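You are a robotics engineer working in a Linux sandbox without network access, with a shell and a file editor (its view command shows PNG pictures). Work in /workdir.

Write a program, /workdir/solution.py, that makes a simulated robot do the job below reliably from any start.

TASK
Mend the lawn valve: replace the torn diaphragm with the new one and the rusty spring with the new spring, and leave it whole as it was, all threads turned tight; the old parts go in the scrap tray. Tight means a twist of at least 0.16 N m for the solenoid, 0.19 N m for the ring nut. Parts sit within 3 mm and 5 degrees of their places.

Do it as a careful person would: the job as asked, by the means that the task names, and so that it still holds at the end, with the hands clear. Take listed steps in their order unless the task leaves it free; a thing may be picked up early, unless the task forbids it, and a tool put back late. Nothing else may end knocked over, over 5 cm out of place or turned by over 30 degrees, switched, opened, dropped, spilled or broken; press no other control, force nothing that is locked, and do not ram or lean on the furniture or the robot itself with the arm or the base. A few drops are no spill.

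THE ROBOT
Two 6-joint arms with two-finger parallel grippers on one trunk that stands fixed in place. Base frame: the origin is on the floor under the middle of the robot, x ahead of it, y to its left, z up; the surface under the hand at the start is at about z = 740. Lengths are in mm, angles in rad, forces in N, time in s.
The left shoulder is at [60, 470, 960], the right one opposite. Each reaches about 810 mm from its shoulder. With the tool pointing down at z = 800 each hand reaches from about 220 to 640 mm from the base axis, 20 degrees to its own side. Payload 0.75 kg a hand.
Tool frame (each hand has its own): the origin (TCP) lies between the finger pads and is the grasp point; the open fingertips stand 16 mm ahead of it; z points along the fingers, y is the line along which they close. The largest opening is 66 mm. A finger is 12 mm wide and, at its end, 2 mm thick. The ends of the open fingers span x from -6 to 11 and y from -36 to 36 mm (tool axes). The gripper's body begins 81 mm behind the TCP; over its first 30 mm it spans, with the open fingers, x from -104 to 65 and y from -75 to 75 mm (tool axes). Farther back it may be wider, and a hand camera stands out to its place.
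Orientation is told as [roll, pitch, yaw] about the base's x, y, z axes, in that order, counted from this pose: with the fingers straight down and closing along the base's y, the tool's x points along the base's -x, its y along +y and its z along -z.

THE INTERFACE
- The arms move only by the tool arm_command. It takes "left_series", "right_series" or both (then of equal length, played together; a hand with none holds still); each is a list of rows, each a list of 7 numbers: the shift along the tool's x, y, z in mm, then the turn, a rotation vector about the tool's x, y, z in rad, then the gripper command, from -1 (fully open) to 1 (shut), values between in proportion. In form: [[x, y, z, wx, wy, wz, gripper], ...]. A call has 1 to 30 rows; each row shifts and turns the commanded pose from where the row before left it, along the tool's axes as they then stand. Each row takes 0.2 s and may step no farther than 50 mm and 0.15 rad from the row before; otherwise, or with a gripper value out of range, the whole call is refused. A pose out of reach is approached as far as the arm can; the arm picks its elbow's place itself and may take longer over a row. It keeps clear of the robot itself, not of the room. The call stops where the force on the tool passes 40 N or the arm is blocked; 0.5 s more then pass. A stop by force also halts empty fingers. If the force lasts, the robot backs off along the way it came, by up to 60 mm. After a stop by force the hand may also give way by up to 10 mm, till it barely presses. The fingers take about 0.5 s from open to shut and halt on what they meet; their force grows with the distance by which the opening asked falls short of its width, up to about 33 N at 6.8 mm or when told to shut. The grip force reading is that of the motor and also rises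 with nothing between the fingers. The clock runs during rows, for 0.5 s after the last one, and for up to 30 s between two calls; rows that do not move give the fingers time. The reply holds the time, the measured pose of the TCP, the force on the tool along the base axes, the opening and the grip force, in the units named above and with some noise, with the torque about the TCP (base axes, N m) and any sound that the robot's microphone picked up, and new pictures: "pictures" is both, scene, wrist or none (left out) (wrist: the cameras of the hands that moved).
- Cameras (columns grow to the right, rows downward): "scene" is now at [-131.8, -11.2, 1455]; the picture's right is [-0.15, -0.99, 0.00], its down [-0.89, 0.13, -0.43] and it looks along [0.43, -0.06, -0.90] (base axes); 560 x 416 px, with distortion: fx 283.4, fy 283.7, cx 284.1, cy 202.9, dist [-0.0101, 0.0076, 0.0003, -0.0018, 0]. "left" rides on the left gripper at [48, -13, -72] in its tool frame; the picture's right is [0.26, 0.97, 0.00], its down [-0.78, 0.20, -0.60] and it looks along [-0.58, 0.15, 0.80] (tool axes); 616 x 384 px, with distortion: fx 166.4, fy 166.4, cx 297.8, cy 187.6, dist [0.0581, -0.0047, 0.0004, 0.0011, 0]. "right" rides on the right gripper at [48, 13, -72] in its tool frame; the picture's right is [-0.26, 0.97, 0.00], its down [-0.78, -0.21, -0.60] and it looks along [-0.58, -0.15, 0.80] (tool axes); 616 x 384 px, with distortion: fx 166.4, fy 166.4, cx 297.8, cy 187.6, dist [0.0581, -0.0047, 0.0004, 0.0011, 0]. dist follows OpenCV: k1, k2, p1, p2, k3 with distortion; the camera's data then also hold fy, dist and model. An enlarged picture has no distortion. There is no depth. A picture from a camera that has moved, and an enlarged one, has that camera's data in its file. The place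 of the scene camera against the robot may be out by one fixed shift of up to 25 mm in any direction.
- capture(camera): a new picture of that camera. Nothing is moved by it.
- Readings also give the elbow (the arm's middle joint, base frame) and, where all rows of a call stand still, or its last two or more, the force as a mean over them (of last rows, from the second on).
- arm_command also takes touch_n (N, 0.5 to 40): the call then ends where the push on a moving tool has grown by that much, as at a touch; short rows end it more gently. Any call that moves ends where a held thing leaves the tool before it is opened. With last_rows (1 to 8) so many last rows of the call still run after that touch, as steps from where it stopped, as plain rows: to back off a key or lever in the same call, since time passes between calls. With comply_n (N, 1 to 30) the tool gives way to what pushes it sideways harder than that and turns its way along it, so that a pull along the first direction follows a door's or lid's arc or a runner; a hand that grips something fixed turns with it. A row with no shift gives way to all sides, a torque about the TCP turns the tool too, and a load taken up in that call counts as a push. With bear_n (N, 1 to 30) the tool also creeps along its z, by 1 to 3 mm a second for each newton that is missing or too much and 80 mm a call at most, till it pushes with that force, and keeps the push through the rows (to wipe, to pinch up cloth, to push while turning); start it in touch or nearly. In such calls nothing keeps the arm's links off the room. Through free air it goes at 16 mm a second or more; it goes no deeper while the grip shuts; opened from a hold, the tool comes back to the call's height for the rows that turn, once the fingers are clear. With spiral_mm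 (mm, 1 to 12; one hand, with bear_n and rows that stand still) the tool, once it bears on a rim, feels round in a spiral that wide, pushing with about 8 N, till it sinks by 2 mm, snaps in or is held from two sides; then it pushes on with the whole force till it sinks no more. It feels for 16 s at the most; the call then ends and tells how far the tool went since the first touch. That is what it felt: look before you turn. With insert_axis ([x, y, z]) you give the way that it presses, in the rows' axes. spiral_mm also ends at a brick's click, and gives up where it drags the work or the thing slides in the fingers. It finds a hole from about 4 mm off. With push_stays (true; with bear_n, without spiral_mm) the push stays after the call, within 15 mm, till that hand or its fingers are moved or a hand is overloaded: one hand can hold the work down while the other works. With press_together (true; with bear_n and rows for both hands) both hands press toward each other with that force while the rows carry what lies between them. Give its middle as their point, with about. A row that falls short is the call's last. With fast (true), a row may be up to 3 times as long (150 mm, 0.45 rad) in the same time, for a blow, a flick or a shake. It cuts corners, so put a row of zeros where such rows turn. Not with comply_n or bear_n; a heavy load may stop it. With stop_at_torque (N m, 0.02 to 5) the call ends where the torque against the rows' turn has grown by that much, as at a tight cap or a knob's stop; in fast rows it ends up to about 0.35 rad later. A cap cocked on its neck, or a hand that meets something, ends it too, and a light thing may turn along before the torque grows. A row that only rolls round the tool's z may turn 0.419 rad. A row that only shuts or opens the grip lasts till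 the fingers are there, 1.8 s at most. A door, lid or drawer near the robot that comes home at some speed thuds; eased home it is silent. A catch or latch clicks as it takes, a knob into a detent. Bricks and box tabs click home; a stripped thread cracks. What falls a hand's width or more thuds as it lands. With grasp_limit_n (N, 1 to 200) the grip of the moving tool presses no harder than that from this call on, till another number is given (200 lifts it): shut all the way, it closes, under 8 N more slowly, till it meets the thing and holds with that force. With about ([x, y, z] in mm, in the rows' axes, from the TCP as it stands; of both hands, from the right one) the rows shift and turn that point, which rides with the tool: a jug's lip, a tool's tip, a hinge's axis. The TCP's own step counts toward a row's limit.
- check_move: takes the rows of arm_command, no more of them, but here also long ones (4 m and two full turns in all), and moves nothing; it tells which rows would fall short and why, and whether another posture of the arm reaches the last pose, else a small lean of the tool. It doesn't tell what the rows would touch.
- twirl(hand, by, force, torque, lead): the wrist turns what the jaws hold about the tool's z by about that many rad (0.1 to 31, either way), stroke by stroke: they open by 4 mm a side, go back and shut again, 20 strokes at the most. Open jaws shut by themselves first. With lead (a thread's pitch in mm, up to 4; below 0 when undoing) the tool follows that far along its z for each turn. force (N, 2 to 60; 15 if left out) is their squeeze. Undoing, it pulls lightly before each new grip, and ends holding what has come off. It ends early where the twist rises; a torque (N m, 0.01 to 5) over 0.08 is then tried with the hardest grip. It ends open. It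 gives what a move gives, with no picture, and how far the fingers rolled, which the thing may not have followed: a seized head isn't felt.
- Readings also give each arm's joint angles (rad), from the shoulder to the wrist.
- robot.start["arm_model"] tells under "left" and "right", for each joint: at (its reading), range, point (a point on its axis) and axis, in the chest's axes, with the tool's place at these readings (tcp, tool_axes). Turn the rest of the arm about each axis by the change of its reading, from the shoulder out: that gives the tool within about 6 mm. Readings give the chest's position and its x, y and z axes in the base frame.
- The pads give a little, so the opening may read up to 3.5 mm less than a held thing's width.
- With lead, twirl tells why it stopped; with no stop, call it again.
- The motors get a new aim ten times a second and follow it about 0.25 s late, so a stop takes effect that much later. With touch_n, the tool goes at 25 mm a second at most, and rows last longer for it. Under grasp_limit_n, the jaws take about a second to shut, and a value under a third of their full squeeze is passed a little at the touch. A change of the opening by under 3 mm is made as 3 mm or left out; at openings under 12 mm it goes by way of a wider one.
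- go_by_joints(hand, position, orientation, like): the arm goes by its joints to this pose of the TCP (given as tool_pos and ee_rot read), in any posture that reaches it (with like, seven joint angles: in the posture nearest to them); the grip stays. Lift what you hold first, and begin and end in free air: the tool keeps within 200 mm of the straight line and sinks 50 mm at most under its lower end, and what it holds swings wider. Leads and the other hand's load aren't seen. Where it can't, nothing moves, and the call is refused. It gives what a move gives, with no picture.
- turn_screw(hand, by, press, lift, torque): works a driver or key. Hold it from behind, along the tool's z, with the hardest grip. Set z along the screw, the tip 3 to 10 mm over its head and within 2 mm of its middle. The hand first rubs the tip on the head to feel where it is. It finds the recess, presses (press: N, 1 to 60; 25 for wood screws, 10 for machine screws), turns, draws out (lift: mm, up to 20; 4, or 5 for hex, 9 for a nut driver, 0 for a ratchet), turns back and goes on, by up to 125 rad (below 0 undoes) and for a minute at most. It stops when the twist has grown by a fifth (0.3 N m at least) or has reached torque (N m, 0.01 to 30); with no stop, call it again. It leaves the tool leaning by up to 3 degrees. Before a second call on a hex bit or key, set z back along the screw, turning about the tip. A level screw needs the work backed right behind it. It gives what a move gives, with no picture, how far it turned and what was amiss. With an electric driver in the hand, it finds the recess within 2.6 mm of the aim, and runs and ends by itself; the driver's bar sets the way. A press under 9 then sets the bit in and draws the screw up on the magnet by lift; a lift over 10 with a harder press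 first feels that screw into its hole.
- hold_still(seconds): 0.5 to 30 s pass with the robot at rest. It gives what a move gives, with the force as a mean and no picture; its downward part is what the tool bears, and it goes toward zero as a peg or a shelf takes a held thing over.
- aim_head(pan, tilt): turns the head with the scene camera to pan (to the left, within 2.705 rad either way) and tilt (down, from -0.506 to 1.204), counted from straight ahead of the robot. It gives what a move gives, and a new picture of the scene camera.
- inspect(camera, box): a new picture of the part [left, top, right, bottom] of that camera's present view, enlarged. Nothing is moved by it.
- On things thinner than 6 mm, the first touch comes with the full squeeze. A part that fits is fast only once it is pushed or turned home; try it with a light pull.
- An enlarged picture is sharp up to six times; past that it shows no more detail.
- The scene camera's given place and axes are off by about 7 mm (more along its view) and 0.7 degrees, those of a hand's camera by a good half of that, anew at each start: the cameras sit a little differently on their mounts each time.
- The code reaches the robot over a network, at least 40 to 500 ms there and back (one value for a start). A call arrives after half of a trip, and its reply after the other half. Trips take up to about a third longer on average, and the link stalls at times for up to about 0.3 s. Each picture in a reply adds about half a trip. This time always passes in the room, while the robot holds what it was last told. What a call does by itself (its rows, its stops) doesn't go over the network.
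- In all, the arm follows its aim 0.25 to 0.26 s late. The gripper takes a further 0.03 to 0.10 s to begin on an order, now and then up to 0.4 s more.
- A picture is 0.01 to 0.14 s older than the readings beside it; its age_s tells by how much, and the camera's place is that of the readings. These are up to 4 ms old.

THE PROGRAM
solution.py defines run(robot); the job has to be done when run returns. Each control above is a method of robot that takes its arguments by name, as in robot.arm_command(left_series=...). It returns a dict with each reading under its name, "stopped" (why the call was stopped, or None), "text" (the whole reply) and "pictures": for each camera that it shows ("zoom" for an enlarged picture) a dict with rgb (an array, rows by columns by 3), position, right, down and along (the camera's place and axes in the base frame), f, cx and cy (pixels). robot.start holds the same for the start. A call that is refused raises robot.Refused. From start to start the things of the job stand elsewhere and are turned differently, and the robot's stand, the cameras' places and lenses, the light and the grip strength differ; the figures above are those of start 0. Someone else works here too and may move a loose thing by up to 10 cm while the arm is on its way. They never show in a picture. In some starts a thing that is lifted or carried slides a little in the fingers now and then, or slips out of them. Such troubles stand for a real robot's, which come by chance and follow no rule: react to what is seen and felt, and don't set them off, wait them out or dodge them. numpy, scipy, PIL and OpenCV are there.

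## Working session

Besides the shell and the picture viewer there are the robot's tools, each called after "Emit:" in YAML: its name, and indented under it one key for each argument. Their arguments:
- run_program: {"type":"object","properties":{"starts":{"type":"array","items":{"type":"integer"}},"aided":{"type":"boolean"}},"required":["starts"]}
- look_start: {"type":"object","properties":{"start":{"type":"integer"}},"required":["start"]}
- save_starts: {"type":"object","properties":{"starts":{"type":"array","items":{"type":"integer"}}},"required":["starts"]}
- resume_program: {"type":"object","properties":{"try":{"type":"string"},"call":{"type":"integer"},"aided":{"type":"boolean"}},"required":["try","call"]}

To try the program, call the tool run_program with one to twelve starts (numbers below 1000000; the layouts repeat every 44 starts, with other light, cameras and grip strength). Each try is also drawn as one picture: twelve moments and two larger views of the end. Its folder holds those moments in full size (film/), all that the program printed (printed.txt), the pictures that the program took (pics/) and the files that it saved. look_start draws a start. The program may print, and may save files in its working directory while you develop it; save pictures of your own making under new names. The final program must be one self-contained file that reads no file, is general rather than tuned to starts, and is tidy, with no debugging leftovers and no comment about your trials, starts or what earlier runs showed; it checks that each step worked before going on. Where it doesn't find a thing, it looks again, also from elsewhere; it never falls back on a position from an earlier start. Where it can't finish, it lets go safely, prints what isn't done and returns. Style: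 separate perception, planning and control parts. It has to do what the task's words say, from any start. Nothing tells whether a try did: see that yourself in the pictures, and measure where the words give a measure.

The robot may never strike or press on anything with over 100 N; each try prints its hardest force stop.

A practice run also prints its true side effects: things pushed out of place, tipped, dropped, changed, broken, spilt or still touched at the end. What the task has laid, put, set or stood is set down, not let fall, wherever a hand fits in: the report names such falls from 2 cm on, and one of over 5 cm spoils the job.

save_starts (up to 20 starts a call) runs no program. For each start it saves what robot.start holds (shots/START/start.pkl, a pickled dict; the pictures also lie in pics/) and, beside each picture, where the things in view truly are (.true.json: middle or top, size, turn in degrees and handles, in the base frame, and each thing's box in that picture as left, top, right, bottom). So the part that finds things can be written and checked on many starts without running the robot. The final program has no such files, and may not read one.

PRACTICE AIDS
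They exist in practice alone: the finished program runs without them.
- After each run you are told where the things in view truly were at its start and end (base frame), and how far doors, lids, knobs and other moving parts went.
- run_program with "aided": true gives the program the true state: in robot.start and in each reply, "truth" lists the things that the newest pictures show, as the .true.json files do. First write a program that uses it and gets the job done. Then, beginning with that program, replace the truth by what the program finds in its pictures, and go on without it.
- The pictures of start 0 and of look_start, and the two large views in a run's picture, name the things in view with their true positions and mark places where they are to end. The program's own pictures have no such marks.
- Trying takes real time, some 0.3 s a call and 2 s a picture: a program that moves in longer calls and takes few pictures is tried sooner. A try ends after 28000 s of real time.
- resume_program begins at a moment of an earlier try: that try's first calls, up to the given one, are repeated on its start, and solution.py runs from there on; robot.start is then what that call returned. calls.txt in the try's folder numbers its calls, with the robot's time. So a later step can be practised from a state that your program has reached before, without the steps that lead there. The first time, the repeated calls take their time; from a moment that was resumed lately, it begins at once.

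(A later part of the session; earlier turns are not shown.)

```bash
cd /workdir && cat src/c_shapes.py src/d_find.py dev/dbg.py dev/r0.py dev/off.py build.sh
```

```text
# ======================================================================== perception: what the things look like
# Each shape maps the eye's place, in the thing's own axes (origin: middle of its foot, z up), to the edges it shows.

FINGER_MIDDLE = 2.6      # the fingertips' middle along the tool's x
FINGER_END = 16.0
OPEN = 66.0


def finger_shape(width):
    def shape(eye):
        pieces = []
        for s in (-1, 1):
            def at(x, y, back):
                return [FINGER_MIDDLE + x, s * (width / 2 + y), FINGER_END - back]
            pieces += [line_edge(at(-4.6, -0.1, 0), at(4.0, -0.1, 0), [0, -0.3 * s, 1], DARK, 12),
                       line_edge(at(-5.44, 0.0, 1), at(-13.24, 2.19, 24), [-1, 0, 0], DARK, 14),
                       line_edge(at(5.22, 2.57, 2), at(9.82, 12.14, 24), [0.3, s, 0], DARK, 14)]
        return joined(pieces, eye)
    return shape


def finger_hulls(width, margin=0.8):
    hulls = []
    for s in (-1, 1):
        normals = unit([[0, 0, 1], [0, -s, -0.095], [0, s, 0.45], [1, 0, 0.26], [-1, 0, 0.34], [0, 0, -1]])
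        points = np.array([[0, 0, 0], [0, s * width / 2, 0], [0, s * (width / 2 + 1.7), 0],
                           [5, 0, 0], [-5.1, 0, 0], [0, 0, -100]]) + [FINGER_MIDDLE, 0, FINGER_END]
        hulls.append(Hull(normals, (normals * points).sum(1) + margin))
    return hulls


PLATE = np.array([100.0, 55.0, 8.0])     # half length, half width, thickness
TRAY = np.array([75.0, 55.0, 28.0])
TRAY_FLOOR = 4.0
VALVE_HEIGHT = 137.0
BODY_HULLS = [drum(27, 0, 70), block([-102, -17, 0], [102, 17, 48])]
TOP_HULLS = [drum(31, 58, 80), drum(20, 78, 101), drum(14.5, 97, 133)]


def plate_shape(eye):
    ends = np.array([[1, 1, 0], [-1, 1, 0], [-1, -1, 0], [1, -1, 0]]) * PLATE
    pieces = []
    for a, b in zip(ends, np.roll(ends, -1, 0)):
        outward = unit(a + b)
        level = UP * (0 if outward @ (eye - a) > 0 else PLATE[2])
        pieces.append(line_edge(a + level, b + level, outward, NOT_WOOD, int(norm(a - b) / 5)))
    return joined(pieces, eye, BODY_HULLS + TOP_HULLS)


def cap_shape(eye):
    """The solenoid's red cap, in the axes of the valve."""
    return joined(drum_edges(8.4, VALVE_HEIGHT - 3, VALVE_HEIGHT, RED, eye, 36), eye)


def whole_valve_shape(eye):
    return joined([plate_shape(eye), cap_shape(eye)], eye)


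def diaphragm_shape(stem_cue):
    def shape(eye):
        brim = joined(drum_edges(22, 0.5, 2.5, DARK, eye, 64), eye, [drum(8, 4, 19)])
        stem = joined(drum_edges(7.1, 4, 17.5, stem_cue, eye, 36), eye, [drum(22, 0, 2.5)])
        return joined([brim, stem], eye)
    return shape


def spring_shape(cue):
    return lambda eye: joined(drum_edges(9.6, 0.8, 22.2, cue, eye), eye)


def bonnet_shape(eye):
    """What shows of the bonnet and its solenoid while the ring nut rides on it."""
    dome = joined([ring_edge(19.75, 26, GREEN, 72)], eye, [drum(14.5, 38, 69)])
    neck = ring_edge(13.5, 39.5, -np.array(GREEN), 48, eye, 1)
    return joined([dome, neck] + drum_edges(8.4, 70, 73, RED, eye, 36), eye)


def squashed(shape, factor):
    def narrower(eye):
        edges = shape(eye / [1, factor, 1])
        return edges._replace(points=edges.points * [1, factor, 1], tangents=edges.tangents * [1, factor, 1])
    return narrower


def shares(rgb):
    """The red, green and blue share of each pixel's light."""
    return np.moveaxis(rgb / (rgb.sum(-1, keepdims=True) + 30), -1, 0)


def blue(rgb):
    r, g, b = shares(rgb)
    return ramp(b - np.maximum(r, g), 0.05, 0.15)


def green(rgb):
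    r, g, b = shares(rgb)
    return ramp(g - np.maximum(r, b), 0.03, 0.09)


def red(rgb):
    r, g, b = shares(rgb)
    return ramp(r - g - 1.5 * np.abs(g - b), 0.04, 0.1)


def rust(rgb):
    r, g, b = shares(rgb)
    return ramp(r - g - np.abs(g - b), 0.03, 0.08)


def warm(rgb):
    r, _, b = shares(rgb)
    return ramp(r - b, 0.03, 0.07)


def grey(rgb):
    """Much less warm than the wood in the picture, and not merely blown out."""
    r, _, b = shares(rgb)
    wood = max(np.percentile(r - b, 80), 0.05)
    return ramp(r - b, 0.75 * wood, 0.45 * wood) * ramp(rgb.max(-1), 250, 235)


def wood_hue(rgb):
    """From 0 for yellow to 1 for red, where the colour is one that wood has; else nan."""
    r, g, b = shares(rgb)
    hue = (r - g) / np.maximum(r - b, 0.01)
    return np.where((r - b > 0.06) & (hue > 0.05) & (hue < 0.7) & (rgb.sum(-1) > 150), hue, np.nan)


# tint: picks out its colour, within patch mm; pinch: the height at which it is gripped; width: what the grip then reads;
# opening, force: of the fingers for it; seat, entry: its foot's height in the valve, and where it first meets the valve;
# tilts: how else than upright it can lie.
Part = namedtuple('Part', 'name shape tint patch radius height pinch width opening force seat entry tilts')

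NUT = Part('ring nut', None, grey, 30, 30, 20, 9, 58.3, OPEN, 30, 60, 101, ())
BONNET = Part('bonnet', bonnet_shape, green, 20, 30, 73, 45, 26.6, 48, 30, 64, 74, ())
OLD_SPRING = Part('rusty spring', spring_shape(DARK), rust, 10, 9.6, 23, 13, 18.9, 36, 12, 64, 79, (np.pi / 2,))
NEW_SPRING = OLD_SPRING._replace(name='new spring', shape=spring_shape(LIGHT), tint=grey)
OLD_DIAPHRAGM = Part('torn diaphragm', diaphragm_shape(LIGHT), grey, 22, 22, 19, 12.5, 11.3, 28, 12, 60, 70, (0.35,))
NEW_DIAPHRAGM = OLD_DIAPHRAGM._replace(name='new diaphragm', shape=diaphragm_shape(BLUE), tint=blue, patch=8)
SPRINGS = (OLD_SPRING, NEW_SPRING)
DIAPHRAGMS = (OLD_DIAPHRAGM, NEW_DIAPHRAGM)
SPARES = (NEW_DIAPHRAGM, NEW_SPRING)
STEM_WIDTH = 14.2
NUT_PITCH = 3.0
NUT_START = 70.0       # the nut's foot where its thread begins


def hulls_of(part, pose):
    drums = [(30, -4, 20), (20, 0, 39), (14.5, 0, 73)] if part is BONNET else [(part.radius, 0, part.height)]
    return [drum(*size).placed(pose) for size in drums]


# ======================================================================== perception: finding things

class Chart:
    """A grid over the part of the bench that the arms can get at, onto which pictures are laid flat."""

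    def __init__(self, level, cell):
        self.cell = cell
        x, y = np.meshgrid(np.arange(120, 760, cell), np.arange(-760, 760, cell), indexing='ij')
        self.points = np.stack([x, y, np.full(x.shape, level)], -1).astype(float)

    def seen(self, view):
        return view.sees(self.points) & (view.pixels_per_mm(self.points) > 0.2)

    def lay(self, view, tint, unseen=0.0):
        seen = self.seen(view)
        layer = np.full(seen.shape, unseen, np.float32)
        if seen.any():
            layer[seen] = view.sample(view.project(self.points[seen]), tint(view.smooth).astype(np.float32))
        return layer

    def offsets(self, reach):
        steps = np.arange(-int(reach / self.cell), int(reach / self.cell) + 1) * self.cell
        return np.meshgrid(steps, steps, indexing='ij')

    @staticmethod
    def stands_out(layer, inside, around):
        kernel = inside / inside.sum() - around / around.sum()
        return cv2.filter2D(layer, -1, kernel.astype(np.float32), borderType=cv2.BORDER_REPLICATE)

    def peaks(self, score, least, spacing):
        """Cells of the score's local maxima, best first."""
        cells = np.argwhere((score >= cv2.dilate(score, disc(spacing / self.cell))) & (score > least))
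        return sorted(map(tuple, cells), key=lambda cell: -score[cell])


def oblongs(view, tint, size, level):
    """Likely poses of a flat oblong of this half length, half width and height, best first."""
    chart = Chart(level + size[2], 4.0)
    layer = chart.lay(view, tint, unseen=0.4)
    x, y = chart.offsets(norm(size[:2]) + 45)
    yaws, scores = np.arange(24) * np.pi / 24, []
    for c, s in zip(np.cos(yaws), np.sin(yaws)):
        outside = np.maximum(np.abs(c * x + s * y) - size[0], np.abs(c * y - s * x) - size[1])
        scores.append(chart.stands_out(layer, outside < 0, (outside > 4) & (outside < 30)))
    return [Pose(at_height(chart.points[cell], level), turn(UP * yaws[np.argmax([s[cell] for s in scores])]))
            for cell in chart.peaks(np.max(scores, 0), 0.3, 50)]


def patches(views, part, level):
    """Places on a level where a patch of the part's colour and size stands out, best first."""
    chart = Chart(level + min(part.height / 2, 12), 2.0)
    radius = np.hypot(*chart.offsets(part.patch + 22))
    score = np.max([chart.stands_out(chart.lay(view, part.tint, 0.3), radius < 0.85 * part.patch, radius > part.patch + 8)
                    for view in views], 0)
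    return [at_height(chart.points[cell], level) for cell in chart.peaks(score, 0.15, part.patch + 8)]


def best_of(fits):
    return max(fits, key=lambda found: found.share)


def fit_fingers(view, tool, width):
    """The tool's pose as its own camera sees it, which may sit a centimetre off its place on the mount."""
    shape = finger_shape(width)
    starts = [slide(view, shape, tool.shifted(view.camera.axis * depth), 12) for depth in (0, -7, 7, -14, 14)]
    return best_of(fit([view], shape, start, (5, 3, 2, 1, 0.6), 5.0, 0.007, 0.007) for start in starts)


def fit_whole_valve(view, guess):
    """The pose of the closed valve, from a camera whose own pose is but roughly known."""
    starts = (guess, slide(view, plate_shape, guess, 35))
    return best_of(fit([view], whole_valve_shape, start, (12, 6, 3, 1.5, 1.5), 20, 0.1, 0.1) for start in starts)


def fit_plate(view, guess, reach):
    """Where the valve stands on its known level; the share is zero unless edges in both directions fix it."""
    start = slide(view, plate_shape, guess, reach)
    start = Pose(view.camera.p + (start.p - view.camera.p) * (guess.p - view.camera.p)[2] / (start.p - view.camera.p)[2], guess.R)
    found = fit([view], plate_shape, start, (max(reach / 2, 4), 4, 2, 1.5), (20, 20, 0.01), 1e-4, 0.2)
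    on_ends = np.abs(trace(view, plate_shape, found.pose)[0][:, 0]) > PLATE[0] - 0.1
    return found if min(on_ends.sum(), (~on_ends).sum()) >= 8 else found._replace(share=0.0)


def middle_of(part, pose):
    return pose.at(UP * part.height / 2)


def suited(views, part, pose):
    return [view.wires(middle_of(part, pose)) if part is NEW_SPRING else view for view in views]


def coil_likeness(view, middle):
    """Near 1 where a bright coil lies clear on wood, near 0 on other things."""
    ring = np.array([view.camera.R @ heading(a) for a in np.arange(24) * np.pi / 12])
    inside, around = (view.project(middle + np.vstack([a * ring, b * ring])) for a, b in ((3, 7), (20, 26)))
    wires = view.wires(middle)
    return (wires.sample(inside).mean() - wires.sample(around).mean()) / 255 * warm(view.sample(around)).mean()


def fit_part(views, part, guess, reach):
    """The pose of a part that lies within reach of a guess: as guessed, upright, or in any way that it can lie."""
    views, middle = suited(views, part, guess), middle_of(part, guess)
    others = [tipped(tilt, toward) for tilt in part.tilts for toward in np.arange(7) * 2 * np.pi / 7]
    best = Fit(guess, 0.0, 0)
    for attitude in [guess.R] + [np.eye(3)] * (guess.tilt > 0.05) + others:
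        start = slide(views[0], part.shape, Pose(middle - attitude[:, 2] * part.height / 2, attitude), reach)
        found = fit(views, part.shape, start, (4, 2, 1.2, 0.8), 6.0, 0.15)
        if found.pose.tilt < 0.1:
            found = fit(views, part.shape, Pose(middle_of(part, found.pose) - UP * part.height / 2), (1.5, 0.8), 6.0, 0.01)
        if found.count >= 25 and found.share > best.share + (0.06 if best.pose.tilt < 0.1 else 0):
            best = found
        if best.share > 0.85:
            break
    return best


def is_convincing(view, part, found):
    if part is NEW_SPRING:
        return found.share > 0.35 and coil_likeness(view, middle_of(part, found.pose)) > 0.35
    return found.share > 0.62


def fit_held(view, part, held, width):
    """A held part's pose in the tool's axes, near where it was last; the fingers keep it midway between them."""
    view, = suited([view.in_axes_of(view.tool)], part, held)
    shape = squashed(part.shape, (width + 0.9) / STEM_WIDTH) if part in DIAPHRAGMS else part.shape
    found = fit([view], shape, held, (2.5, 1.5, 0.8), (1.5, 0.3, 1.0), (0.01, 0.04))
    if found.share < 0.7:
        for tilt in (0, -0.2, 0.2):
            start = held @ Pose(UP * part.pinch) @ Pose(np.zeros(3), turn([0, tilt, 0])) @ Pose(-UP * part.pinch)
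            other = fit([view], shape, slide(view, shape, start, 10), (4, 2, 1.2, 0.8), (4, 1, 4), (0.02, 0.2))
            if other.share > found.share + 0.15:
                found = other
    return found


# ---- development hooks
import pickle as _pk, os as _os, time as _time, traceback as _tb
from PIL import Image as _Im
np.set_printoptions(precision=1, suppress=True, linewidth=200)
class DBG: n=0; link=None; job=None; T={}; keep=True; depth=0
def say(*a):
    with open('log.txt','a') as f: print('[%4d %4.0f]'%(DBG.n, DBG.link.readings['time'] if DBG.link else 0)+' '*DBG.depth, *a, file=f)
_call=Link.call
def _c(self,name,**kw):
    DBG.link=self; DBG.n+=1
    try: r=_call(self,name,**kw)
    except Exception as e: say('REFUSED',name,str(e)[:200]); raise
    if r.get('stopped'): say('STOPPED',name,r['stopped'])
    for l in r.get('text','').split('\n'):
        if 'heard' in l: say('SOUND',l)
    if name=='check_move' and 'every row is in reach' not in r: say('check_move:',r['text'][r['text'].find('('):][:70].replace('\n',' '))
    for t in r.get('truth',[]) or []:
        if 'centre' in t:
            k=t['name']
            if k=='diffuser': continue
            DBG.T[k]=t
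    return r
Link.call=_c
def T(name):
    t=DBG.T.get({'bonnet':'valve bonnet','valve':'lawn valve body'}.get(name,name))
    return 'T%s y%s t%s'%([int(x) for x in t['centre']],t.get('yaw'),t.get('tilt')) if t else ''
def tl(axis): return np.degrees(turn_vector(swing(UP,axis))[:2])
def state(h,tag=''):
    p=h.pose(); say(tag,h.side,p.p,'tilt',tl(-p.axis),'w',h.width,h.reading('grip_force'),'F',np.array(h.reading('contact_force')),'M',h.reading('moment'),'lag',((h.aim-h.joints())*1000).round().astype(int),'q6 %.2f'%h.joints()[5])
def keep(view,name,items=(),scale=1):
    if not DBG.keep: return
    im=view.rgb.copy()
    for shape,pose in items:
        for p in trace(view,shape,pose)[1]: cv2.circle(im,tuple(np.round(p*16).astype(int)),14,(255,0,255),-1,cv2.LINE_AA,4)
    name=name.replace(' ','_'); k=0
    while _os.path.exists(f'z_{DBG.n:04d}_{name}{k}.jpg'): k+=1
    _Im.fromarray(im).save(f'z_{DBG.n:04d}_{name}{k}.jpg',quality=88)
    _pk.dump(dict(rgb=cv2.imencode('.jpg',view.rgb,[1,95])[1],cam=(view.camera.p,view.camera.R),K=view.matrix,dist=view.dist,tool=(view.tool.p,view.tool.R) if hasattr(view,'tool') else None,blockers=[(b.normals,b.offsets) for b in view.blockers],poses=[(p.p,p.R) for s,p in items]),open(f'z_{DBG.n:04d}_{name}{k}.pkl','wb'))
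def _wrapf(name,after):
    f=globals()[name]
    def g(*a,**k):
        r=f(*a,**k); after(r,*a,**k); return r
    globals()[name]=g
def _fp(r,views,part,guess,reach):
    say('fit_part',part.name,len(views),middle_of(part,r.pose),'d',middle_of(part,r.pose)-middle_of(part,guess),'tilt',tl(r.pose.axis),'share %.2f'%r.share,r.count,T(part.name))
    for v in views: keep(v,part.name,[(part.shape,r.pose),(part.shape,guess)][:1])
def _fh(r,view,part,held,width):
    say('fit_held',part.name,'pinch',r.pose.at(UP*part.pinch),'d',r.pose.at(UP*part.pinch)-held.at(UP*part.pinch),'lean %.1f was %.1f'%tuple(np.degrees(np.arctan2(p.axis[0],-p.axis[2])) for p in (r.pose,held)),'share %.2f'%r.share,r.count,'w',width,T(part.name))
    keep(view,'held_'+part.name,[(squashed(part.shape,(width+.9)/STEM_WIDTH) if part in DIAPHRAGMS else part.shape,view.tool@r.pose)])
def _fl(r,view,guess,reach):
    say('plate',r.pose.p,'d',(r.pose.p-guess.p)[:2],'yaw %.1f'%np.degrees(r.pose.yaw),'share %.2f'%r.share,r.count,T('valve'))
    if r.share<0.75: keep(view,'plate',[(plate_shape,r.pose)])
def _fw(r,view,guess):
    say('whole',r.pose.p,'tilt',tl(r.pose.axis),'share %.2f'%r.share,T('valve'))
    if r.share<0.75: keep(view,'whole',[(whole_valve_shape,r.pose)])
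def _pl(r,bench,part,*h):
    say('places',part.name,[p[:2].astype(int).tolist() for p in r[:4]])
    im=np.dstack([bench.bare*200]*3).astype(np.uint8)
    for k,p in enumerate(r[:4]): cv2.circle(im,(int((p[1]+760)/4),int((p[0]-120)/4)),6-k,(255,0,0),-1)
    _Im.fromarray(im[::-1,::-1]).save(f'z_{DBG.n:04d}_places.png')
_wrapf('fit_part',_fp); _wrapf('fit_held',_fh); _wrapf('fit_plate',_fl); _wrapf('fit_whole_valve',_fw); _wrapf('free_places',_pl)
def _wrapm(cls,name,after=None,quiet=False):
    f=getattr(cls,name)
    def g(self,*a,**k):
        if not quiet: say('>',name,*[getattr(x,'name',getattr(x,'side','')) for x in a])
        n=DBG.n; DBG.depth+=not quiet
        try: r=f(self,*a,**k)
        except Trouble as e:
            if not getattr(e,'said',0): e.said=1; say('TROUBLE in',name,e)
            raise
        finally: DBG.depth-=not quiet
        if after: after(self,r,DBG.n-n,*a,**k)
        return r
    setattr(cls,name,g)
for _n in ('find','find_tray','find_valve','introduce','take_out','insert','pick','set_down','unscrew_nut'): _wrapm(Job,_n)
_wrapm(Job,'sits',lambda s,r,n,part,h: say('sits',part.name,r,T(part.name),T('valve')),True)
_wrapm(Job,'sight_worker',lambda s,r,n: say('sighted',s.bench.valve.p,'twist',np.degrees(s.worker.twist),'mount',s.worker.mount.p,np.degrees(turn_vector(s.worker.mount.R@s.worker.nominal_mount.R.T)),'dist %.0f'%apart(s.worker.shoulder,s.bench.valve.p)),True)
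_wrapm(Job,'squeeze',lambda s,r,n,h,*a,**k: state(h,'gripped'),True)
_wrapm(Job,'best_grasp',lambda s,r,n,h,part,o: say('grasp',h.side,r and (r.p,'tilt',tl(-r.axis),'roll %.1f'%wrap(r.yaw-h.down(r.p).yaw)),'cost %.2f'%o[0][0],n,'checks'),True)
_wrapm(Hand,'lower',lambda s,r,n,pose,point,**k: (say('lowered short %.1f in %d calls, off'%(r,n),(s.pose().at(point)-pose.at(point))[:2]),state(s)),True)
_wrapm(Hand,'settle',lambda s,r,n,*a,**k: n>8 and say('settle took',n),True)
def snapshot(job,tag):
    nm=lambda p:p.name; P=lambda p:p and (p.p,p.R); b=job.bench
    st=dict(hands=[dict(twist=h.twist,shift=h.shift,mount=P(h.mount),aim=h.aim,way=h.way,opening=h.opening,bias=h.camera_bias,hold=h.hold and (h.hold.part.name,P(h.hold.pose))) for h in job.hands],
      out=[h.side for h in job.out],worker=job.worker.side,head=(job.head.shift,job.head.picture),valve=P(b.valve),tray=P(b.tray),inside=[p.name for p in b.inside],places={k.name:P(v) for k,v in b.places.items()},bare=(b.looks,b.sightings,b.redness),n=DBG.n,start=DBG.start)
    _pk.dump(st,open(f'stash_{tag}.pkl','wb')); say('=== stash',tag,'at call',DBG.n)
def restore(robot,run,tag):
    st=_pk.load(open(f'/workdir/runs/{run}/stash_{tag}.pkl','rb')); DBG.start=st['start']; now=robot.start
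    class R: start=st['start']
    job=Job(R); job.link.robot=robot; job.link.readings=now; DBG.link=job.link; DBG.n=st['n']
    parts={p.name:p for p in (NUT,BONNET,*SPRINGS,*DIAPHRAGMS)}
    for h,d in zip(job.hands,st['hands']):
        h.twist,h.shift,h.mount,h.aim,h.way,h.opening,h.camera_bias=d['twist'],d['shift'],Pose(*d['mount']),d['aim'],d['way'],d['opening'],d['bias']
        h.hold=d['hold'] and Hold(parts[d['hold'][0]],Pose(*d['hold'][1]))
    job.out=[h for h in job.hands if h.side in st['out']]; job.worker=[h for h in job.hands if h.side==st['worker']][0]
    job.head.shift,job.head.picture=st['head']; b=job.bench=Bench(Pose(*st['valve'])); b.tray=st['tray'] and Pose(*st['tray'])
    b.inside=[parts[n] for n in st['inside']]; b.places={parts[k]:Pose(*v) for k,v in st['places'].items()}; b.looks,b.sightings,b.redness=st['bare']
    return job
def play(job,first=0,last=99):
    DBG.job=job
    try:
        for k,(name,action,*args) in enumerate(job.steps()):
            if first<=k<=last:
                say('#### step',k,name); job.attempt(action,*args); snapshot(job,k+1)
        print('steps done at %.0f s, %d calls'%(job.link.readings['time'],DBG.n)); return True
    except Exception as e:
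        say(_tb.format_exc()[-700:]); print('FAILED step',k,name,repr(e)[:150]); return False
def fresh(robot):
    DBG.start={k:v for k,v in robot.start.items()}; job=Job(robot); DBG.link=job.link; return job
def peek(job,tag,save=None,names=('ring nut','bonnet','valve')):
    h=job.worker; r=job.link.call('capture',camera=h.side); p=h.pose()
    say(tag,p.p,'w',h.width,'F',np.array(h.reading('contact_force')),'M',h.reading('moment'),'q6 %.3f'%h.joints()[5],'lag %.0f'%(1000*(h.aim-h.joints())[5]),*[T(n) for n in names])
    if save: _Im.fromarray(r['pictures'][h.side]['rgb']).save(save+'.png')
def run(robot):
    play(fresh(robot))
import glob,pickle,sys,os
exec(''.join(open(f).read() for f in sorted(glob.glob('/workdir/src/*.py'))))
exec(open('/workdir/dev/viz.py').read())
def load(f):
    if not os.path.exists(f): f=glob.glob('/workdir/runs/'+f+'*.pkl')[0]
    d=pickle.load(open(f,'rb')); K=d['K']
    if d['rgb'].ndim<3: d['rgb']=cv2.imdecode(d['rgb'],1)
    v=View(dict(rgb=d['rgb'],f=K[0,0],fy=K[1,1],cx=K[0,2],cy=K[1,2],dist=d['dist']),Pose(*d['cam']))
    v.blockers=[Hull(*b) for b in d['blockers']]; v.tool=Pose(*d['tool']) if d['tool'] else None; v.poses=[Pose(*p) for p in d['poses']]
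    return v
def ring_scan(views,poses,rs,zs,top=12,side=0):
    S=np.zeros((len(rs),len(zs)))
    for v,P in zip(views,poses):
        for i,r in enumerate(rs):
            for j,z in enumerate(zs):
                pts,px,n,c=trace(v,lambda eye: ring_edge(r,z,ANY,72,eye,side),P)
                if len(px)<8: continue
                d=np.linalg.norm(v.sample(px+0.8*n)-v.sample(px-0.8*n),axis=1); S[i,j]+=np.mean(np.tanh(d/25))/len(views)
    from scipy.ndimage import maximum_filter
    pk=np.argwhere((S==maximum_filter(S,5))); pk=sorted(pk,key=lambda k:-S[tuple(k)])[:top]
    return [(round(float(rs[i]),2),round(float(zs[j]),2),round(float(S[i,j]),2)) for i,j in pk]
#!/bin/bash
cd /workdir; cat src/*.py dev/dbg.py "$@" > solution.py; python3 -m py_compile solution.py
```

```bash
cd /workdir && for s in 0 11 10; do echo "=== $s"; tail -32 runs/029_start$s/log.txt | cut -c1-220; done
```

```text
=== 0
[ 177  291]  fit_part rusty spring 2 [432.    7.7 754.3] d [ -1.2   0.4 -13.8] tilt [-0.4  0.4] share 0.86 128 T[433, 2, 751] y115.0 t0
[ 177  291]  grasp right None cost 0.43 0 checks
[ 179  298]  grasp left None cost 0.55 2 checks
[ 179  298]  TROUBLE in pick neither hand can get at the rusty spring
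[ 179  298] > pick rusty spring right
[ 179  298]  grasp right None cost 0.43 0 checks
[ 179  298]  grasp left None cost 0.55 0 checks
[ 179  298]  TROUBLE in pick neither hand can get at the rusty spring
[ 179  298] > pick rusty spring right
[ 179  298]  grasp right None cost 0.43 0 checks
[ 179  298]  grasp left None cost 0.55 0 checks
[ 179  298]  TROUBLE in pick neither hand can get at the rusty spring
[ 179  298] > pick rusty spring right
[ 179  298]  grasp right None cost 0.43 0 checks
[ 179  298]  grasp left None cost 0.55 0 checks
[ 179  298]  TROUBLE in pick neither hand can get at the rusty spring
[ 179  298] s); snapshot(job,k+1)
                             ~~~~~~~~~~~^^^^^^^^^^^^^^
  File "solution.py", line 1610, in attempt
    return action(*arguments)
  File "solution.py", line 1575, in scrap
    hand = self.take(part, nearest)
  File "solution.py", line 1539, in take
    return self.take_out(part) if part in self.bench.inside else self.pick(part, liked)
                                                                 ~~~~~~~~~^^^^^^^^^^^^^
  File "solution.py", line 1698, in g
    try: r=f(self,*a,**k)
           ~^^^^^^^^^^^^^
  File "solution.py", line 1509, in pick
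    raise Trouble(f'neither hand can get at the {part.name}')
<run_path>.Trouble: neither hand can get at the rusty spring

=== 11
[ 151  186]  plate [367.   84.4 741.1] d [ 0.1 -0.4] yaw 51.4 share 1.00 95 T[364, 81, 775] y-130.0 t0
[ 153  188]  plate [367.3  84.6 741.1] d [0.2 0.2] yaw 51.3 share 1.00 67 T[364, 81, 775] y-130.0 t0
[ 156  192]  gripped left [369.6  84.1 829.5] tilt [-0.3 -0.1] w 19.8 9.9 F [ 0.2 -0.6  0.5] M [-0.06, 0.03, 0.04] lag [ 3 -3 -2 -8  5 -3] q6 0.23
[ 161  196]  fit_held rusty spring pinch [ 2.3 -0.  12.7] d [ 0.1 -0.   1.3] lean 4.4 was -0.3 share 0.84 56 w 19.8 T[365, 82, 918] y-130.0 t1
[ 161  196] places rusty spring [[264, -32], [320, -64], [408, -12], [424, 0]]
[ 161  196] > set_down left 
[ 176  214]  lowered short 2.6 in 11 calls, off [ 0.2 -2.8]
[ 176  214]   left [266.5 -32.1 755.2] tilt [-4.3  2.6] w 19.8 10.5 F [-4.5 10.1  6.7] M [0.02, 0.09, 0.09] lag [ -2   3  -1 -10  -5   0] q6 1.90
[ 178  217] > pick rusty spring right
[ 178  217]  TROUBLE in pick neither hand can get at the rusty spring
[ 180  219] > pick rusty spring right
[ 180  219]  TROUBLE in pick neither hand can get at the rusty spring
[ 181  220] > pick rusty spring right
[ 181  220]  TROUBLE in pick neither hand can get at the rusty spring
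[ 182  222] > pick rusty spring right
[ 182  222]  TROUBLE in pick neither hand can get at the rusty spring
[ 182  222] s); snapshot(job,k+1)
                             ~~~~~~~~~~~^^^^^^^^^^^^^^
  File "solution.py", line 1610, in attempt
    return action(*arguments)
  File "solution.py", line 1575, in scrap
    hand = self.take(part, nearest)
  File "solution.py", line 1539, in take
    return self.take_out(part) if part in self.bench.inside else self.pick(part, liked)
                                                                 ~~~~~~~~~^^^^^^^^^^^^^
  File "solution.py", line 1698, in g
    try: r=f(self,*a,**k)
           ~^^^^^^^^^^^^^
  File "solution.py", line 1509, in pick
    raise Trouble(f'neither hand can get at the {part.name}')
<run_path>.Trouble: neither hand can get at the rusty spring

=== 10
[ 243  264]  gripped right [412.  -19.4 820.8] tilt [ 0.  -0.1] w 11.2 11.5 F [6.3 8.9 1.7] M [-0.13, -0.01, -0.06] lag [-3 -6 -4  0 12  0] q6 -0.87
[ 247  267]  fit_held torn diaphragm pinch [3.3 0.3 9.6] d [0.2 0.3 0.5] lean 5.5 was -0.1 share 0.68 94 w 11.2 T[404, -20, 905] y-89.0 t5
[ 247  267] > find_tray
[ 250  271] > set_down right 
[ 262  282]  lowered short 13.2 in 8 calls, off [0.5 0.8]
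[ 262  282]   right [ 293.5 -307.3  764.1] tilt [-2.4  4.5] w 12.1 11.1 F [ 0.1  1.4 10.4] M [-0.06, 0.05, -0.04] lag [-11   9   5 -17   7  -9] q6 -0.07
[ 264  284] === stash 7 at call 264
[ 264  284] #### step 7 put in the new diaphragm
[ 264  284] > pick new diaphragm right
[ 264  284]  TROUBLE in pick neither hand can get at the new diaphragm
[ 266  287] > pick new diaphragm right
[ 266  287]  TROUBLE in pick neither hand can get at the new diaphragm
[ 267  288] > pick new diaphragm right
[ 267  288]  TROUBLE in pick neither hand can get at the new diaphragm
[ 268  288] > pick new diaphragm right
[ 268  288]  TROUBLE in pick neither hand can get at the new diaphragm
[ 268  288] apshot(job,k+1)
                             ~~~~~~~~~~~^^^^^^^^^^^^^^
  File "solution.py", line 1610, in attempt
    return action(*arguments)
  File "solution.py", line 1587, in put_in
    hand = self.take(part, self.worker)
  File "solution.py", line 1539, in take
    return self.take_out(part) if part in self.bench.inside else self.pick(part, liked)
                                                                 ~~~~~~~~~^^^^^^^^^^^^^
  File "solution.py", line 1698, in g
    try: r=f(self,*a,**k)
           ~^^^^^^^^^^^^^
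  File "solution.py", line 1509, in pick
    raise Trouble(f'neither hand can get at the {part.name}')
<run_path>.Trouble: neither hand can get at the new diaphragm
```

```bash
cd /workdir && for s in 0; do echo "=== $s"; grep -n "step 5" -A26 runs/029_start$s/log.txt | cut -c1-220; done; echo; grep -n "step 5" -A14 runs/029_start11/log.txt | cut -c1-220; echo; grep -n "step 0" -A32 runs/029_start10/log.txt | cut -c1-220; cat dev/viz.py
```

```text
=== 0
46:[ 145  232] #### step 5 scrap the rusty spring
47-[ 145  232] > take_out rusty spring
48-[ 148  239]  plate [305.   -7.  742.4] d [ 0.4 -0.2] yaw 120.5 share 0.92 93 T[305, -13, 775] y-59.0 t0
49-[ 150  241]  plate [303.9  -6.6 742.4] d [-1.1  0.4] yaw 120.6 share 0.88 73 T[305, -13, 775] y-59.0 t0
50-[ 153  247]  gripped left [302.7  -7.3 830.5] tilt [-0.1  0. ] w 19.8 9.7 F [-1.2  0.6 -0.3] M [-0.02, -0.07, 0.01] lag [-2 -9 14  3 -7  5] q6 -1.48
51-[ 158  253]  fit_held rusty spring pinch [ 1.7 -0.1 11.3] d [ 0.4 -0.1  0.2] lean 2.0 was -0.1 share 0.84 55 w 19.8 T[304, -9, 920] y-59.0 t0
52-[ 158  253] places rusty spring [[428, 16], [244, -80], [256, 132]]
53-[ 158  253] > set_down left 
54-[ 166  269]  lowered short 28.2 in 4 calls, off [ 5.2 -8.7]
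55-[ 166  269]   left [434.8   8.6 780.8] tilt [-2.5  0.9] w 19.8 9.6 F [-9.1 12.3  1.1] M [-0.02, -0.04, 0.08] lag [ -3 -30  65   3 -42  -4] q6 1.16
56-[ 168  272] > pick rusty spring right
57-[ 171  278]  grasp right (array([435. ,   6.3, 780.6]), 'tilt', array([0., 0.]), 'roll -1.4') cost 0.35 3 checks
58-[ 177  291]  fit_part rusty spring 2 [432.    7.7 754.3] d [ -1.2   0.4 -13.8] tilt [-0.4  0.4] share 0.86 128 T[433, 2, 751] y115.0 t0
59-[ 177  291]  grasp right None cost 0.43 0 checks
60-[ 179  298]  grasp left None cost 0.55 2 checks
61-[ 179  298]  TROUBLE in pick neither hand can get at the rusty spring
62-[ 179  298] > pick rusty spring right
63-[ 179  298]  grasp right None cost 0.43 0 checks
64-[ 179  298]  grasp left None cost 0.55 0 checks
65-[ 179  298]  TROUBLE in pick neither hand can get at the rusty spring
66-[ 179  298] > pick rusty spring right
67-[ 179  298]  grasp right None cost 0.43 0 checks
68-[ 179  298]  grasp left None cost 0.55 0 checks
69-[ 179  298]  TROUBLE in pick neither hand can get at the rusty spring
70-[ 179  298] > pick rusty spring right
71-[ 179  298]  grasp right None cost 0.43 0 checks
72-[ 179  298]  grasp left None cost 0.55 0 checks

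46:[ 148  182] #### step 5 scrap the rusty spring
47-[ 148  182] > take_out rusty spring
48-[ 151  186]  plate [367.   84.4 741.1] d [ 0.1 -0.4] yaw 51.4 share 1.00 95 T[364, 81, 775] y-130.0 t0
49-[ 153  188]  plate [367.3  84.6 741.1] d [0.2 0.2] yaw 51.3 share 1.00 67 T[364, 81, 775] y-130.0 t0
50-[ 156  192]  gripped left [369.6  84.1 829.5] tilt [-0.3 -0.1] w 19.8 9.9 F [ 0.2 -0.6  0.5] M [-0.06, 0.03, 0.04] lag [ 3 -3 -2 -8  5 -3] q6 0.23
51-[ 161  196]  fit_held rusty spring pinch [ 2.3 -0.  12.7] d [ 0.1 -0.   1.3] lean 4.4 was -0.3 share 0.84 56 w 19.8 T[365, 82, 918] y-130.0 t1
52-[ 161  196] places rusty spring [[264, -32], [320, -64], [408, -12], [424, 0]]
53-[ 161  196] > set_down left 
54-[ 176  214]  lowered short 2.6 in 11 calls, off [ 0.2 -2.8]
55-[ 176  214]   left [266.5 -32.1 755.2] tilt [-4.3  2.6] w 19.8 10.5 F [-4.5 10.1  6.7] M [0.02, 0.09, 0.09] lag [ -2   3  -1 -10  -5   0] q6 1.90
56-[ 178  217] > pick rusty spring right
57-[ 178  217]  TROUBLE in pick neither hand can get at the rusty spring
58-[ 180  219] > pick rusty spring right
59-[ 180  219]  TROUBLE in pick neither hand can get at the rusty spring
60-[ 181  220] > pick rusty spring right

1:[   0    0] #### step 0 find the valve
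2-[   4    6] whole [393.6  -8.5 760.8] tilt [ 0.4 -1.9] share 0.84 T[407, -16, 775] y-86.0 t0
3-[   4    6] > introduce right 
4-[   8   11]  whole [411.3 -26.8 740. ] tilt [-1.8 -0.8] share 1.00 T[407, -16, 775] y-86.0 t0
5-[  14   17] > introduce left 
6-[  19   26]  whole [402.6 -34.1 744.1] tilt [-3.4  0.2] share 0.98 T[407, -16, 775] y-86.0 t0
7-[  25   33] === stash 1 at call 25
8-[  25   33] #### step 1 find the spares and the scrap tray
9-[  25   33] > find_tray
10-[  30   40] > find new diaphragm
11-[  35   42]  fit_part new diaphragm 1 [493.3 246.7 733.8] d [ 11.3   4.7 -15.3] tilt [ 0.  -0.3] share 1.00 127 T[480, 249, 750] y-92.0 t0
12-[  35   42] > find new spring
13-[  40   43]  fit_part new spring 1 [491.1 382.2 752. ] d [-0.9  0.2  0.9] tilt [ 12.3 -15.8] share 0.64 64 T[489, 392, 751] y33.0 t0
14-[  40   43] === stash 2 at call 40
15-[  40   43] #### step 2 take the measure of the valve
16-[  42   48] plate [408.9 -20.3 739.6] d [ 0.6 -0.7] yaw 93.0 share 1.00 94 T[407, -16, 775] y-86.0 t0
17-[  47   52] plate [409.1 -18.9 739.1] d [1.  0.7] yaw 92.8 share 1.00 92 T[407, -16, 775] y-86.0 t0
18-[  47   52] plate [406.6 -19.7 739.1] d [-1.5 -0.1] yaw 92.9 share 1.00 92 T[407, -16, 775] y-86.0 t0
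19-[  47   52] sighted [407.9 -19.3 739.1] twist [ 1.7 -1.3] mount [ 50.9  14.4 -77.2] [ 0.4  0.1 -0.1] dist 569
20-[  47   52] === stash 3 at call 47
21-[  47   52] #### step 3 unscrew the ring nut
22-[  47   52] > unscrew_nut
23-[  50   60]  plate [408.5 -19.3 739.1] d [0.6 0. ] yaw 92.9 share 1.00 94 T[407, -16, 775] y-86.0 t0
24-[  52   61]  plate [408.6 -19.6 739.1] d [ 0.1 -0.3] yaw 92.8 share 0.88 65 T[407, -16, 775] y-86.0 t0
25-[  62   70]  settle took 10
26-[  82   88]  settle took 11
27-[  83   89]  gripped right [408.8 -19.1 819.6] tilt [-0.2  0.2] w 58.0 33.5 F [-0.4 -0.3  1.5] M [0.01, 0.28, -0.02] lag [ -2 -17  19  -2 -10   2] q6 -2.74
28-[  94  101]  settle took 9
29-[  96  104]  plate [408.7 -19.6 739.1] d [ 0.1 -0. ] yaw 92.7 share 0.86 57 T[407, -16, 775] y-86.0 t0
30-[ 101  110]  gripped right [408.9 -18.2 822.7] tilt [ 0.3 -0. ] w 57.7 33.4 F [-3.6 -4.8 -0.2] M [0.14, 0.03, 0.11] lag [ -2 -12  17  -4  -1  -2] q6 -2.75
31-[ 110  122]  plate [408.9 -19.1 739.1] d [0.2 0.5] yaw 92.7 share 0.86 57 T[407, -16, 775] y-86.0 t0
32-[ 119  129]  settle took 9
33-[ 122  133]  gripped right [408.8 -17.9 823.4] tilt [ 0.5 -0.2] w 57.7 32.8 F [5.5 8.  1.6] M [-0.08, 0.13, 0.09] lag [ -2 -10   7  -4   5  -2] q6 -2.75
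from PIL import Image
import pickle, sys, os
np.set_printoptions(precision=2, suppress=True, linewidth=170)
def draw(view, items, scale=2, crop=None):
    im = cv2.resize(view.rgb, None, fx=scale, fy=scale, interpolation=cv2.INTER_CUBIC)
    for shape, pose, col in items:
        pts, px, n, cues = trace(view, shape, pose)
        for p in px:
            cv2.circle(im, tuple(np.round(((p + 0.5) * scale - 0.5) * 16).astype(int)), 20, col, -1, cv2.LINE_AA, 4)
    if crop is not None: im = im[int(crop[1]*scale):int(crop[3]*scale), int(crop[0]*scale):int(crop[2]*scale)]
    return im
def tiles(ims, out, cols=2, scale=1.0):
    sys.path.insert(0, '/workdir'); from mont import mont
    mont(ims, out, cols, scale)
def rot_of(rpy): return Rotation.from_euler('xyz', rpy).as_matrix() @ TOOL_DOWN
```

```bash
cd /workdir && ls runs/029_start11 | head -70 | tr '\n' ' '; echo; sed -n '150,182p' runs/029_start11/calls.txt | cut -c1-260; cat runs/029_start11/printed.txt | tail -20 | cut -c1-250
```

```text
calls.txt film film.png log.txt pics printed.txt solution.py stash_1.pkl stash_2.pkl stash_3.pkl stash_4.pkl stash_5.pkl z_0035_new_diaphragm0.jpg z_0035_new_diaphragm0.pkl z_0040_new_spring0.jpg z_0040_new_spring0.pkl z_0134_held_bonnet0.jpg z_0134_held_bonnet0.pkl z_0134_places.png z_0161_held_rusty_spring0.jpg z_0161_held_rusty_spring0.pkl z_0161_places.png 
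150 185.9 s arm_command
151 186.0 s inspect
152 187.6 s arm_command
153 187.8 s inspect
154 188.7 s arm_command
155 189.8 s arm_command
156 192.2 s arm_command
157 193.3 s arm_command
158 194.4 s arm_command
159 195.2 s arm_command
160 196.5 s arm_command
161 196.6 s inspect
162 196.9 s check_move
163 201.2 s arm_command
164 202.8 s arm_command
165 204.1 s arm_command
166 205.0 s arm_command
167 205.8 s arm_command
168 206.7 s arm_command
169 207.6 s arm_command
170 208.4 s arm_command
171 209.3 s arm_command
172 210.1 s arm_command
173 211.0 s arm_command
174 211.8 s arm_command
175 212.7 s arm_command
176 213.8 s arm_command
177 215.3 s arm_command
178 216.6 s arm_command
179 218.5 s arm_command
180 219.4 s go_by_joints
181 220.5 s go_by_joints
182 221.5 s go_by_joints
Trying again: neither hand can get at the rusty spring.
Trying again: neither hand can get at the rusty spring.
Trying again: neither hand can get at the rusty spring.
FAILED step 5 scrap the rusty spring Trouble('neither hand can get at the rusty spring')
```

```bash
cd /workdir && cat runs/029_start1/log.txt | sed -n '12,60p' | cut -c1-230
```

```text
[  35   42] > find new spring
[  40   44]  fit_part new spring 1 [371.1 263.3 754. ] d [ 1.1 -0.7  0.8] tilt [  6.4 -16.1] share 0.52 64 T[375, 265, 751] y-139.0 t0
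[  40   44] === stash 2 at call 40
[  40   44] #### step 2 take the measure of the valve
[  42   49] plate [462.2  31.  741.7] d [-0.6 -1. ] yaw 68.4 share 0.95 92 T[462, 32, 775] y-113.0 t0
[  47   53] plate [463.8  30.8 741.5] d [ 1.5 -0.3] yaw 68.4 share 1.00 90 T[462, 32, 775] y-113.0 t0
[  47   53] plate [461.1  32.2 741.5] d [-1.2  1.1] yaw 68.4 share 1.00 87 T[462, 32, 775] y-113.0 t0
[  47   53] sighted [462.5  31.5 741.5] twist [0.2 0.5] mount [ 48.7 -14.6 -72.1] [ 0.   0.5 -0.2] dist 595
[  47   53] === stash 3 at call 47
[  47   53] #### step 3 unscrew the ring nut
[  47   53] > unscrew_nut
[  51   62]  plate [462.   31.1 741.5] d [-0.4 -0.4] yaw 68.5 share 0.98 94 T[462, 32, 775] y-113.0 t0
[  53   64]  plate [463.1  31.2 741.5] d [1.1 0.1] yaw 68.4 share 0.94 65 T[462, 32, 775] y-113.0 t0
[  73   81]  TROUBLE in settle the left hand did not get within [ -4.9   4.6 -11.9] mm of its place
[  75   83] > unscrew_nut
[  77   84]  plate [462.5  31.8 741.5] d [-0.6  0.5] yaw 68.4 share 0.97 93 T[462, 32, 775] y-113.0 t0
[  79   85]  plate [463.3  31.2 741.5] d [ 0.7 -0.6] yaw 68.4 share 0.87 62 T[462, 32, 775] y-113.0 t0
[  87   95]  gripped left [461.8  31.2 821.5] tilt [0.1 0.6] w 58.4 32.6 F [-11.7  12.5   0.1] M [-0.3, -0.15, 0.06] lag [  1 -46  20   2 -15  -2] q6 -2.75
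[  99  108]  settle took 10
[ 101  110]  plate [462.5  30.5 741.5] d [-0.8 -0.7] yaw 68.3 share 0.84 57 T[462, 32, 775] y-114.0 t0
[ 116  124]  settle took 15
[ 126  134]  settle took 9
[ 127  136]  gripped left [462.8  30.6 826.8] tilt [-0.4  0.4] w 58.4 33.1 F [-4.4  6.2 -0.1] M [-0.06, -0.07, -0.01] lag [  0 -34  10  -1 -15  -3] q6 -2.73
[ 147  156]  TROUBLE in settle the left hand did not get within [-2.3  0.3  2.9] mm of its place
[ 149  159] > unscrew_nut
[ 151  164]  plate [462.4  31.  741.5] d [-0.   0.5] yaw 68.4 share 0.97 93 T[462, 32, 775] y-114.0 t0
[ 153  166]  plate [462.5  31.2 741.5] d [0.1 0.2] yaw 68.3 share 1.00 63 T[462, 32, 775] y-114.0 t0
[ 166  178]  settle took 10
[ 178  189]  settle took 11
[ 179  191]  gripped left [461.7  31.2 822.2] tilt [-0.  -0.2] w 58.4 32.9 F [-0.4 -0.3 -0.7] M [-0.14, 0.12, 0.06] lag [  3 -21 -18   0   7  -2] q6 -2.74
[ 183  198]  plate [462.9  30.7 741.5] d [ 0.4 -0.5] yaw 68.3 share 0.86 57 T[462, 32, 775] y-114.0 t0
[ 195  208]  settle took 12
[ 200  215]  gripped left [462.1  31.1 824. ] tilt [ 0.1 -0.2] w 58.4 32.9 F [ 3.6 -3.6  0.3] M [-0.08, 0.03, 0.01] lag [  3 -24 -23  -3  10  -6] q6 -2.74
[ 213  229]  settle took 11
[ 215  230]  plate [462.8  30.7 741.5] d [-0.1 -0. ] yaw 68.3 share 0.84 58 T[462, 32, 775] y-114.0 t0
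[ 235  251]  settle took 14
[ 236  252]  gripped left [463.9  30.4 828.2] tilt [-0.6 -0.8] w 58.3 33.2 F [ 2.4 -3.4  4.2] M [0.11, 0.22, -0.04] lag [  2 -13 -12   0   4   0] q6 -2.74
[ 237  254]  STOPPED arm_command stopped in row 3 (left hand): the held thing left the tool; the commanded pose is now the measured one
[ 237  254]  TROUBLE in unscrew_nut the left arm was stopped: stopped in row 3 (left hand): the held thing left the tool; the commanded pose is now the measured one
[ 240  257] > unscrew_nut
[ 242  263]  plate [458.7  33.4 741.5] d [-4.1  2.8] yaw 71.7 share 0.92 93 T[459, 35, 775] y-110.0 t0
[ 244  264]  plate [459.2  33.3 741.5] d [ 0.4 -0.1] yaw 71.6 share 0.88 65 T[459, 35, 775] y-110.0 t0
[ 264  282]  settle took 13
[ 270  290]  gripped left [459.6  32.7 821.2] tilt [ 0.  -0.7] w 58.2 33.4 F [-5.   4.3  0.4] M [-0.16, -0.09, -0.01] lag [  1 -23 -14  -3   9  -1] q6 -2.74
[ 282  303]  plate [459.3  32.9 741.5] d [ 0.2 -0.5] yaw 71.7 share 0.86 57 T[459, 34, 775] y-110.0 t0
[ 291  314]  gripped left [457.7  33.9 825.1] tilt [0.1 0.5] w 58.4 33.3 F [  8.8 -10.3   0.5] M [0.11, 0.14, 0.05] lag [  1 -25 -15   1   7   1] q6 -2.74
[ 311  334]  TROUBLE in settle the left hand did not get within [ 3.8  1.1 -0.1] mm of its place
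[ 311  334] ^^^^^^^^^^^^^^^^^^^^^^^^^^^^^^^^^^^
  File "solution.py", line 1407, in wind
```

```bash
cd /workdir && ls runs/029_start11/film runs/029_start11/pics | head -40 | tr '\n' ' '; python3 -c "
from PIL import Image
im=Image.open('runs/029_start11/film.png'); print(im.size)"
```

```text
runs/029_start11/film: 00_0s.png 01_17s.png 02_34s.png 03_43s.png 04_62s.png 05_81s.png 06_97s.png 07_116s.png 08_137s.png 09_163s.png 10_192s.png 11_222s.png  runs/029_start11/pics: 000_left.json 000_left.png 000_right.json 000_right.png 000_scene.json 000_scene.png 003_scene.json 003_scene.png 004_zoom.json 004_zoom.png 007_zoom.json 007_zoom.png 008_zoom.json 008_zoom.png 011_left.json 011_left.png 013_left.json 013_left.png 016_left.json 016_left.png 021_zoom.json 021_zoom.png 022_zoom.json 022_zoom.png 025_right.json (1280, 1000)
```

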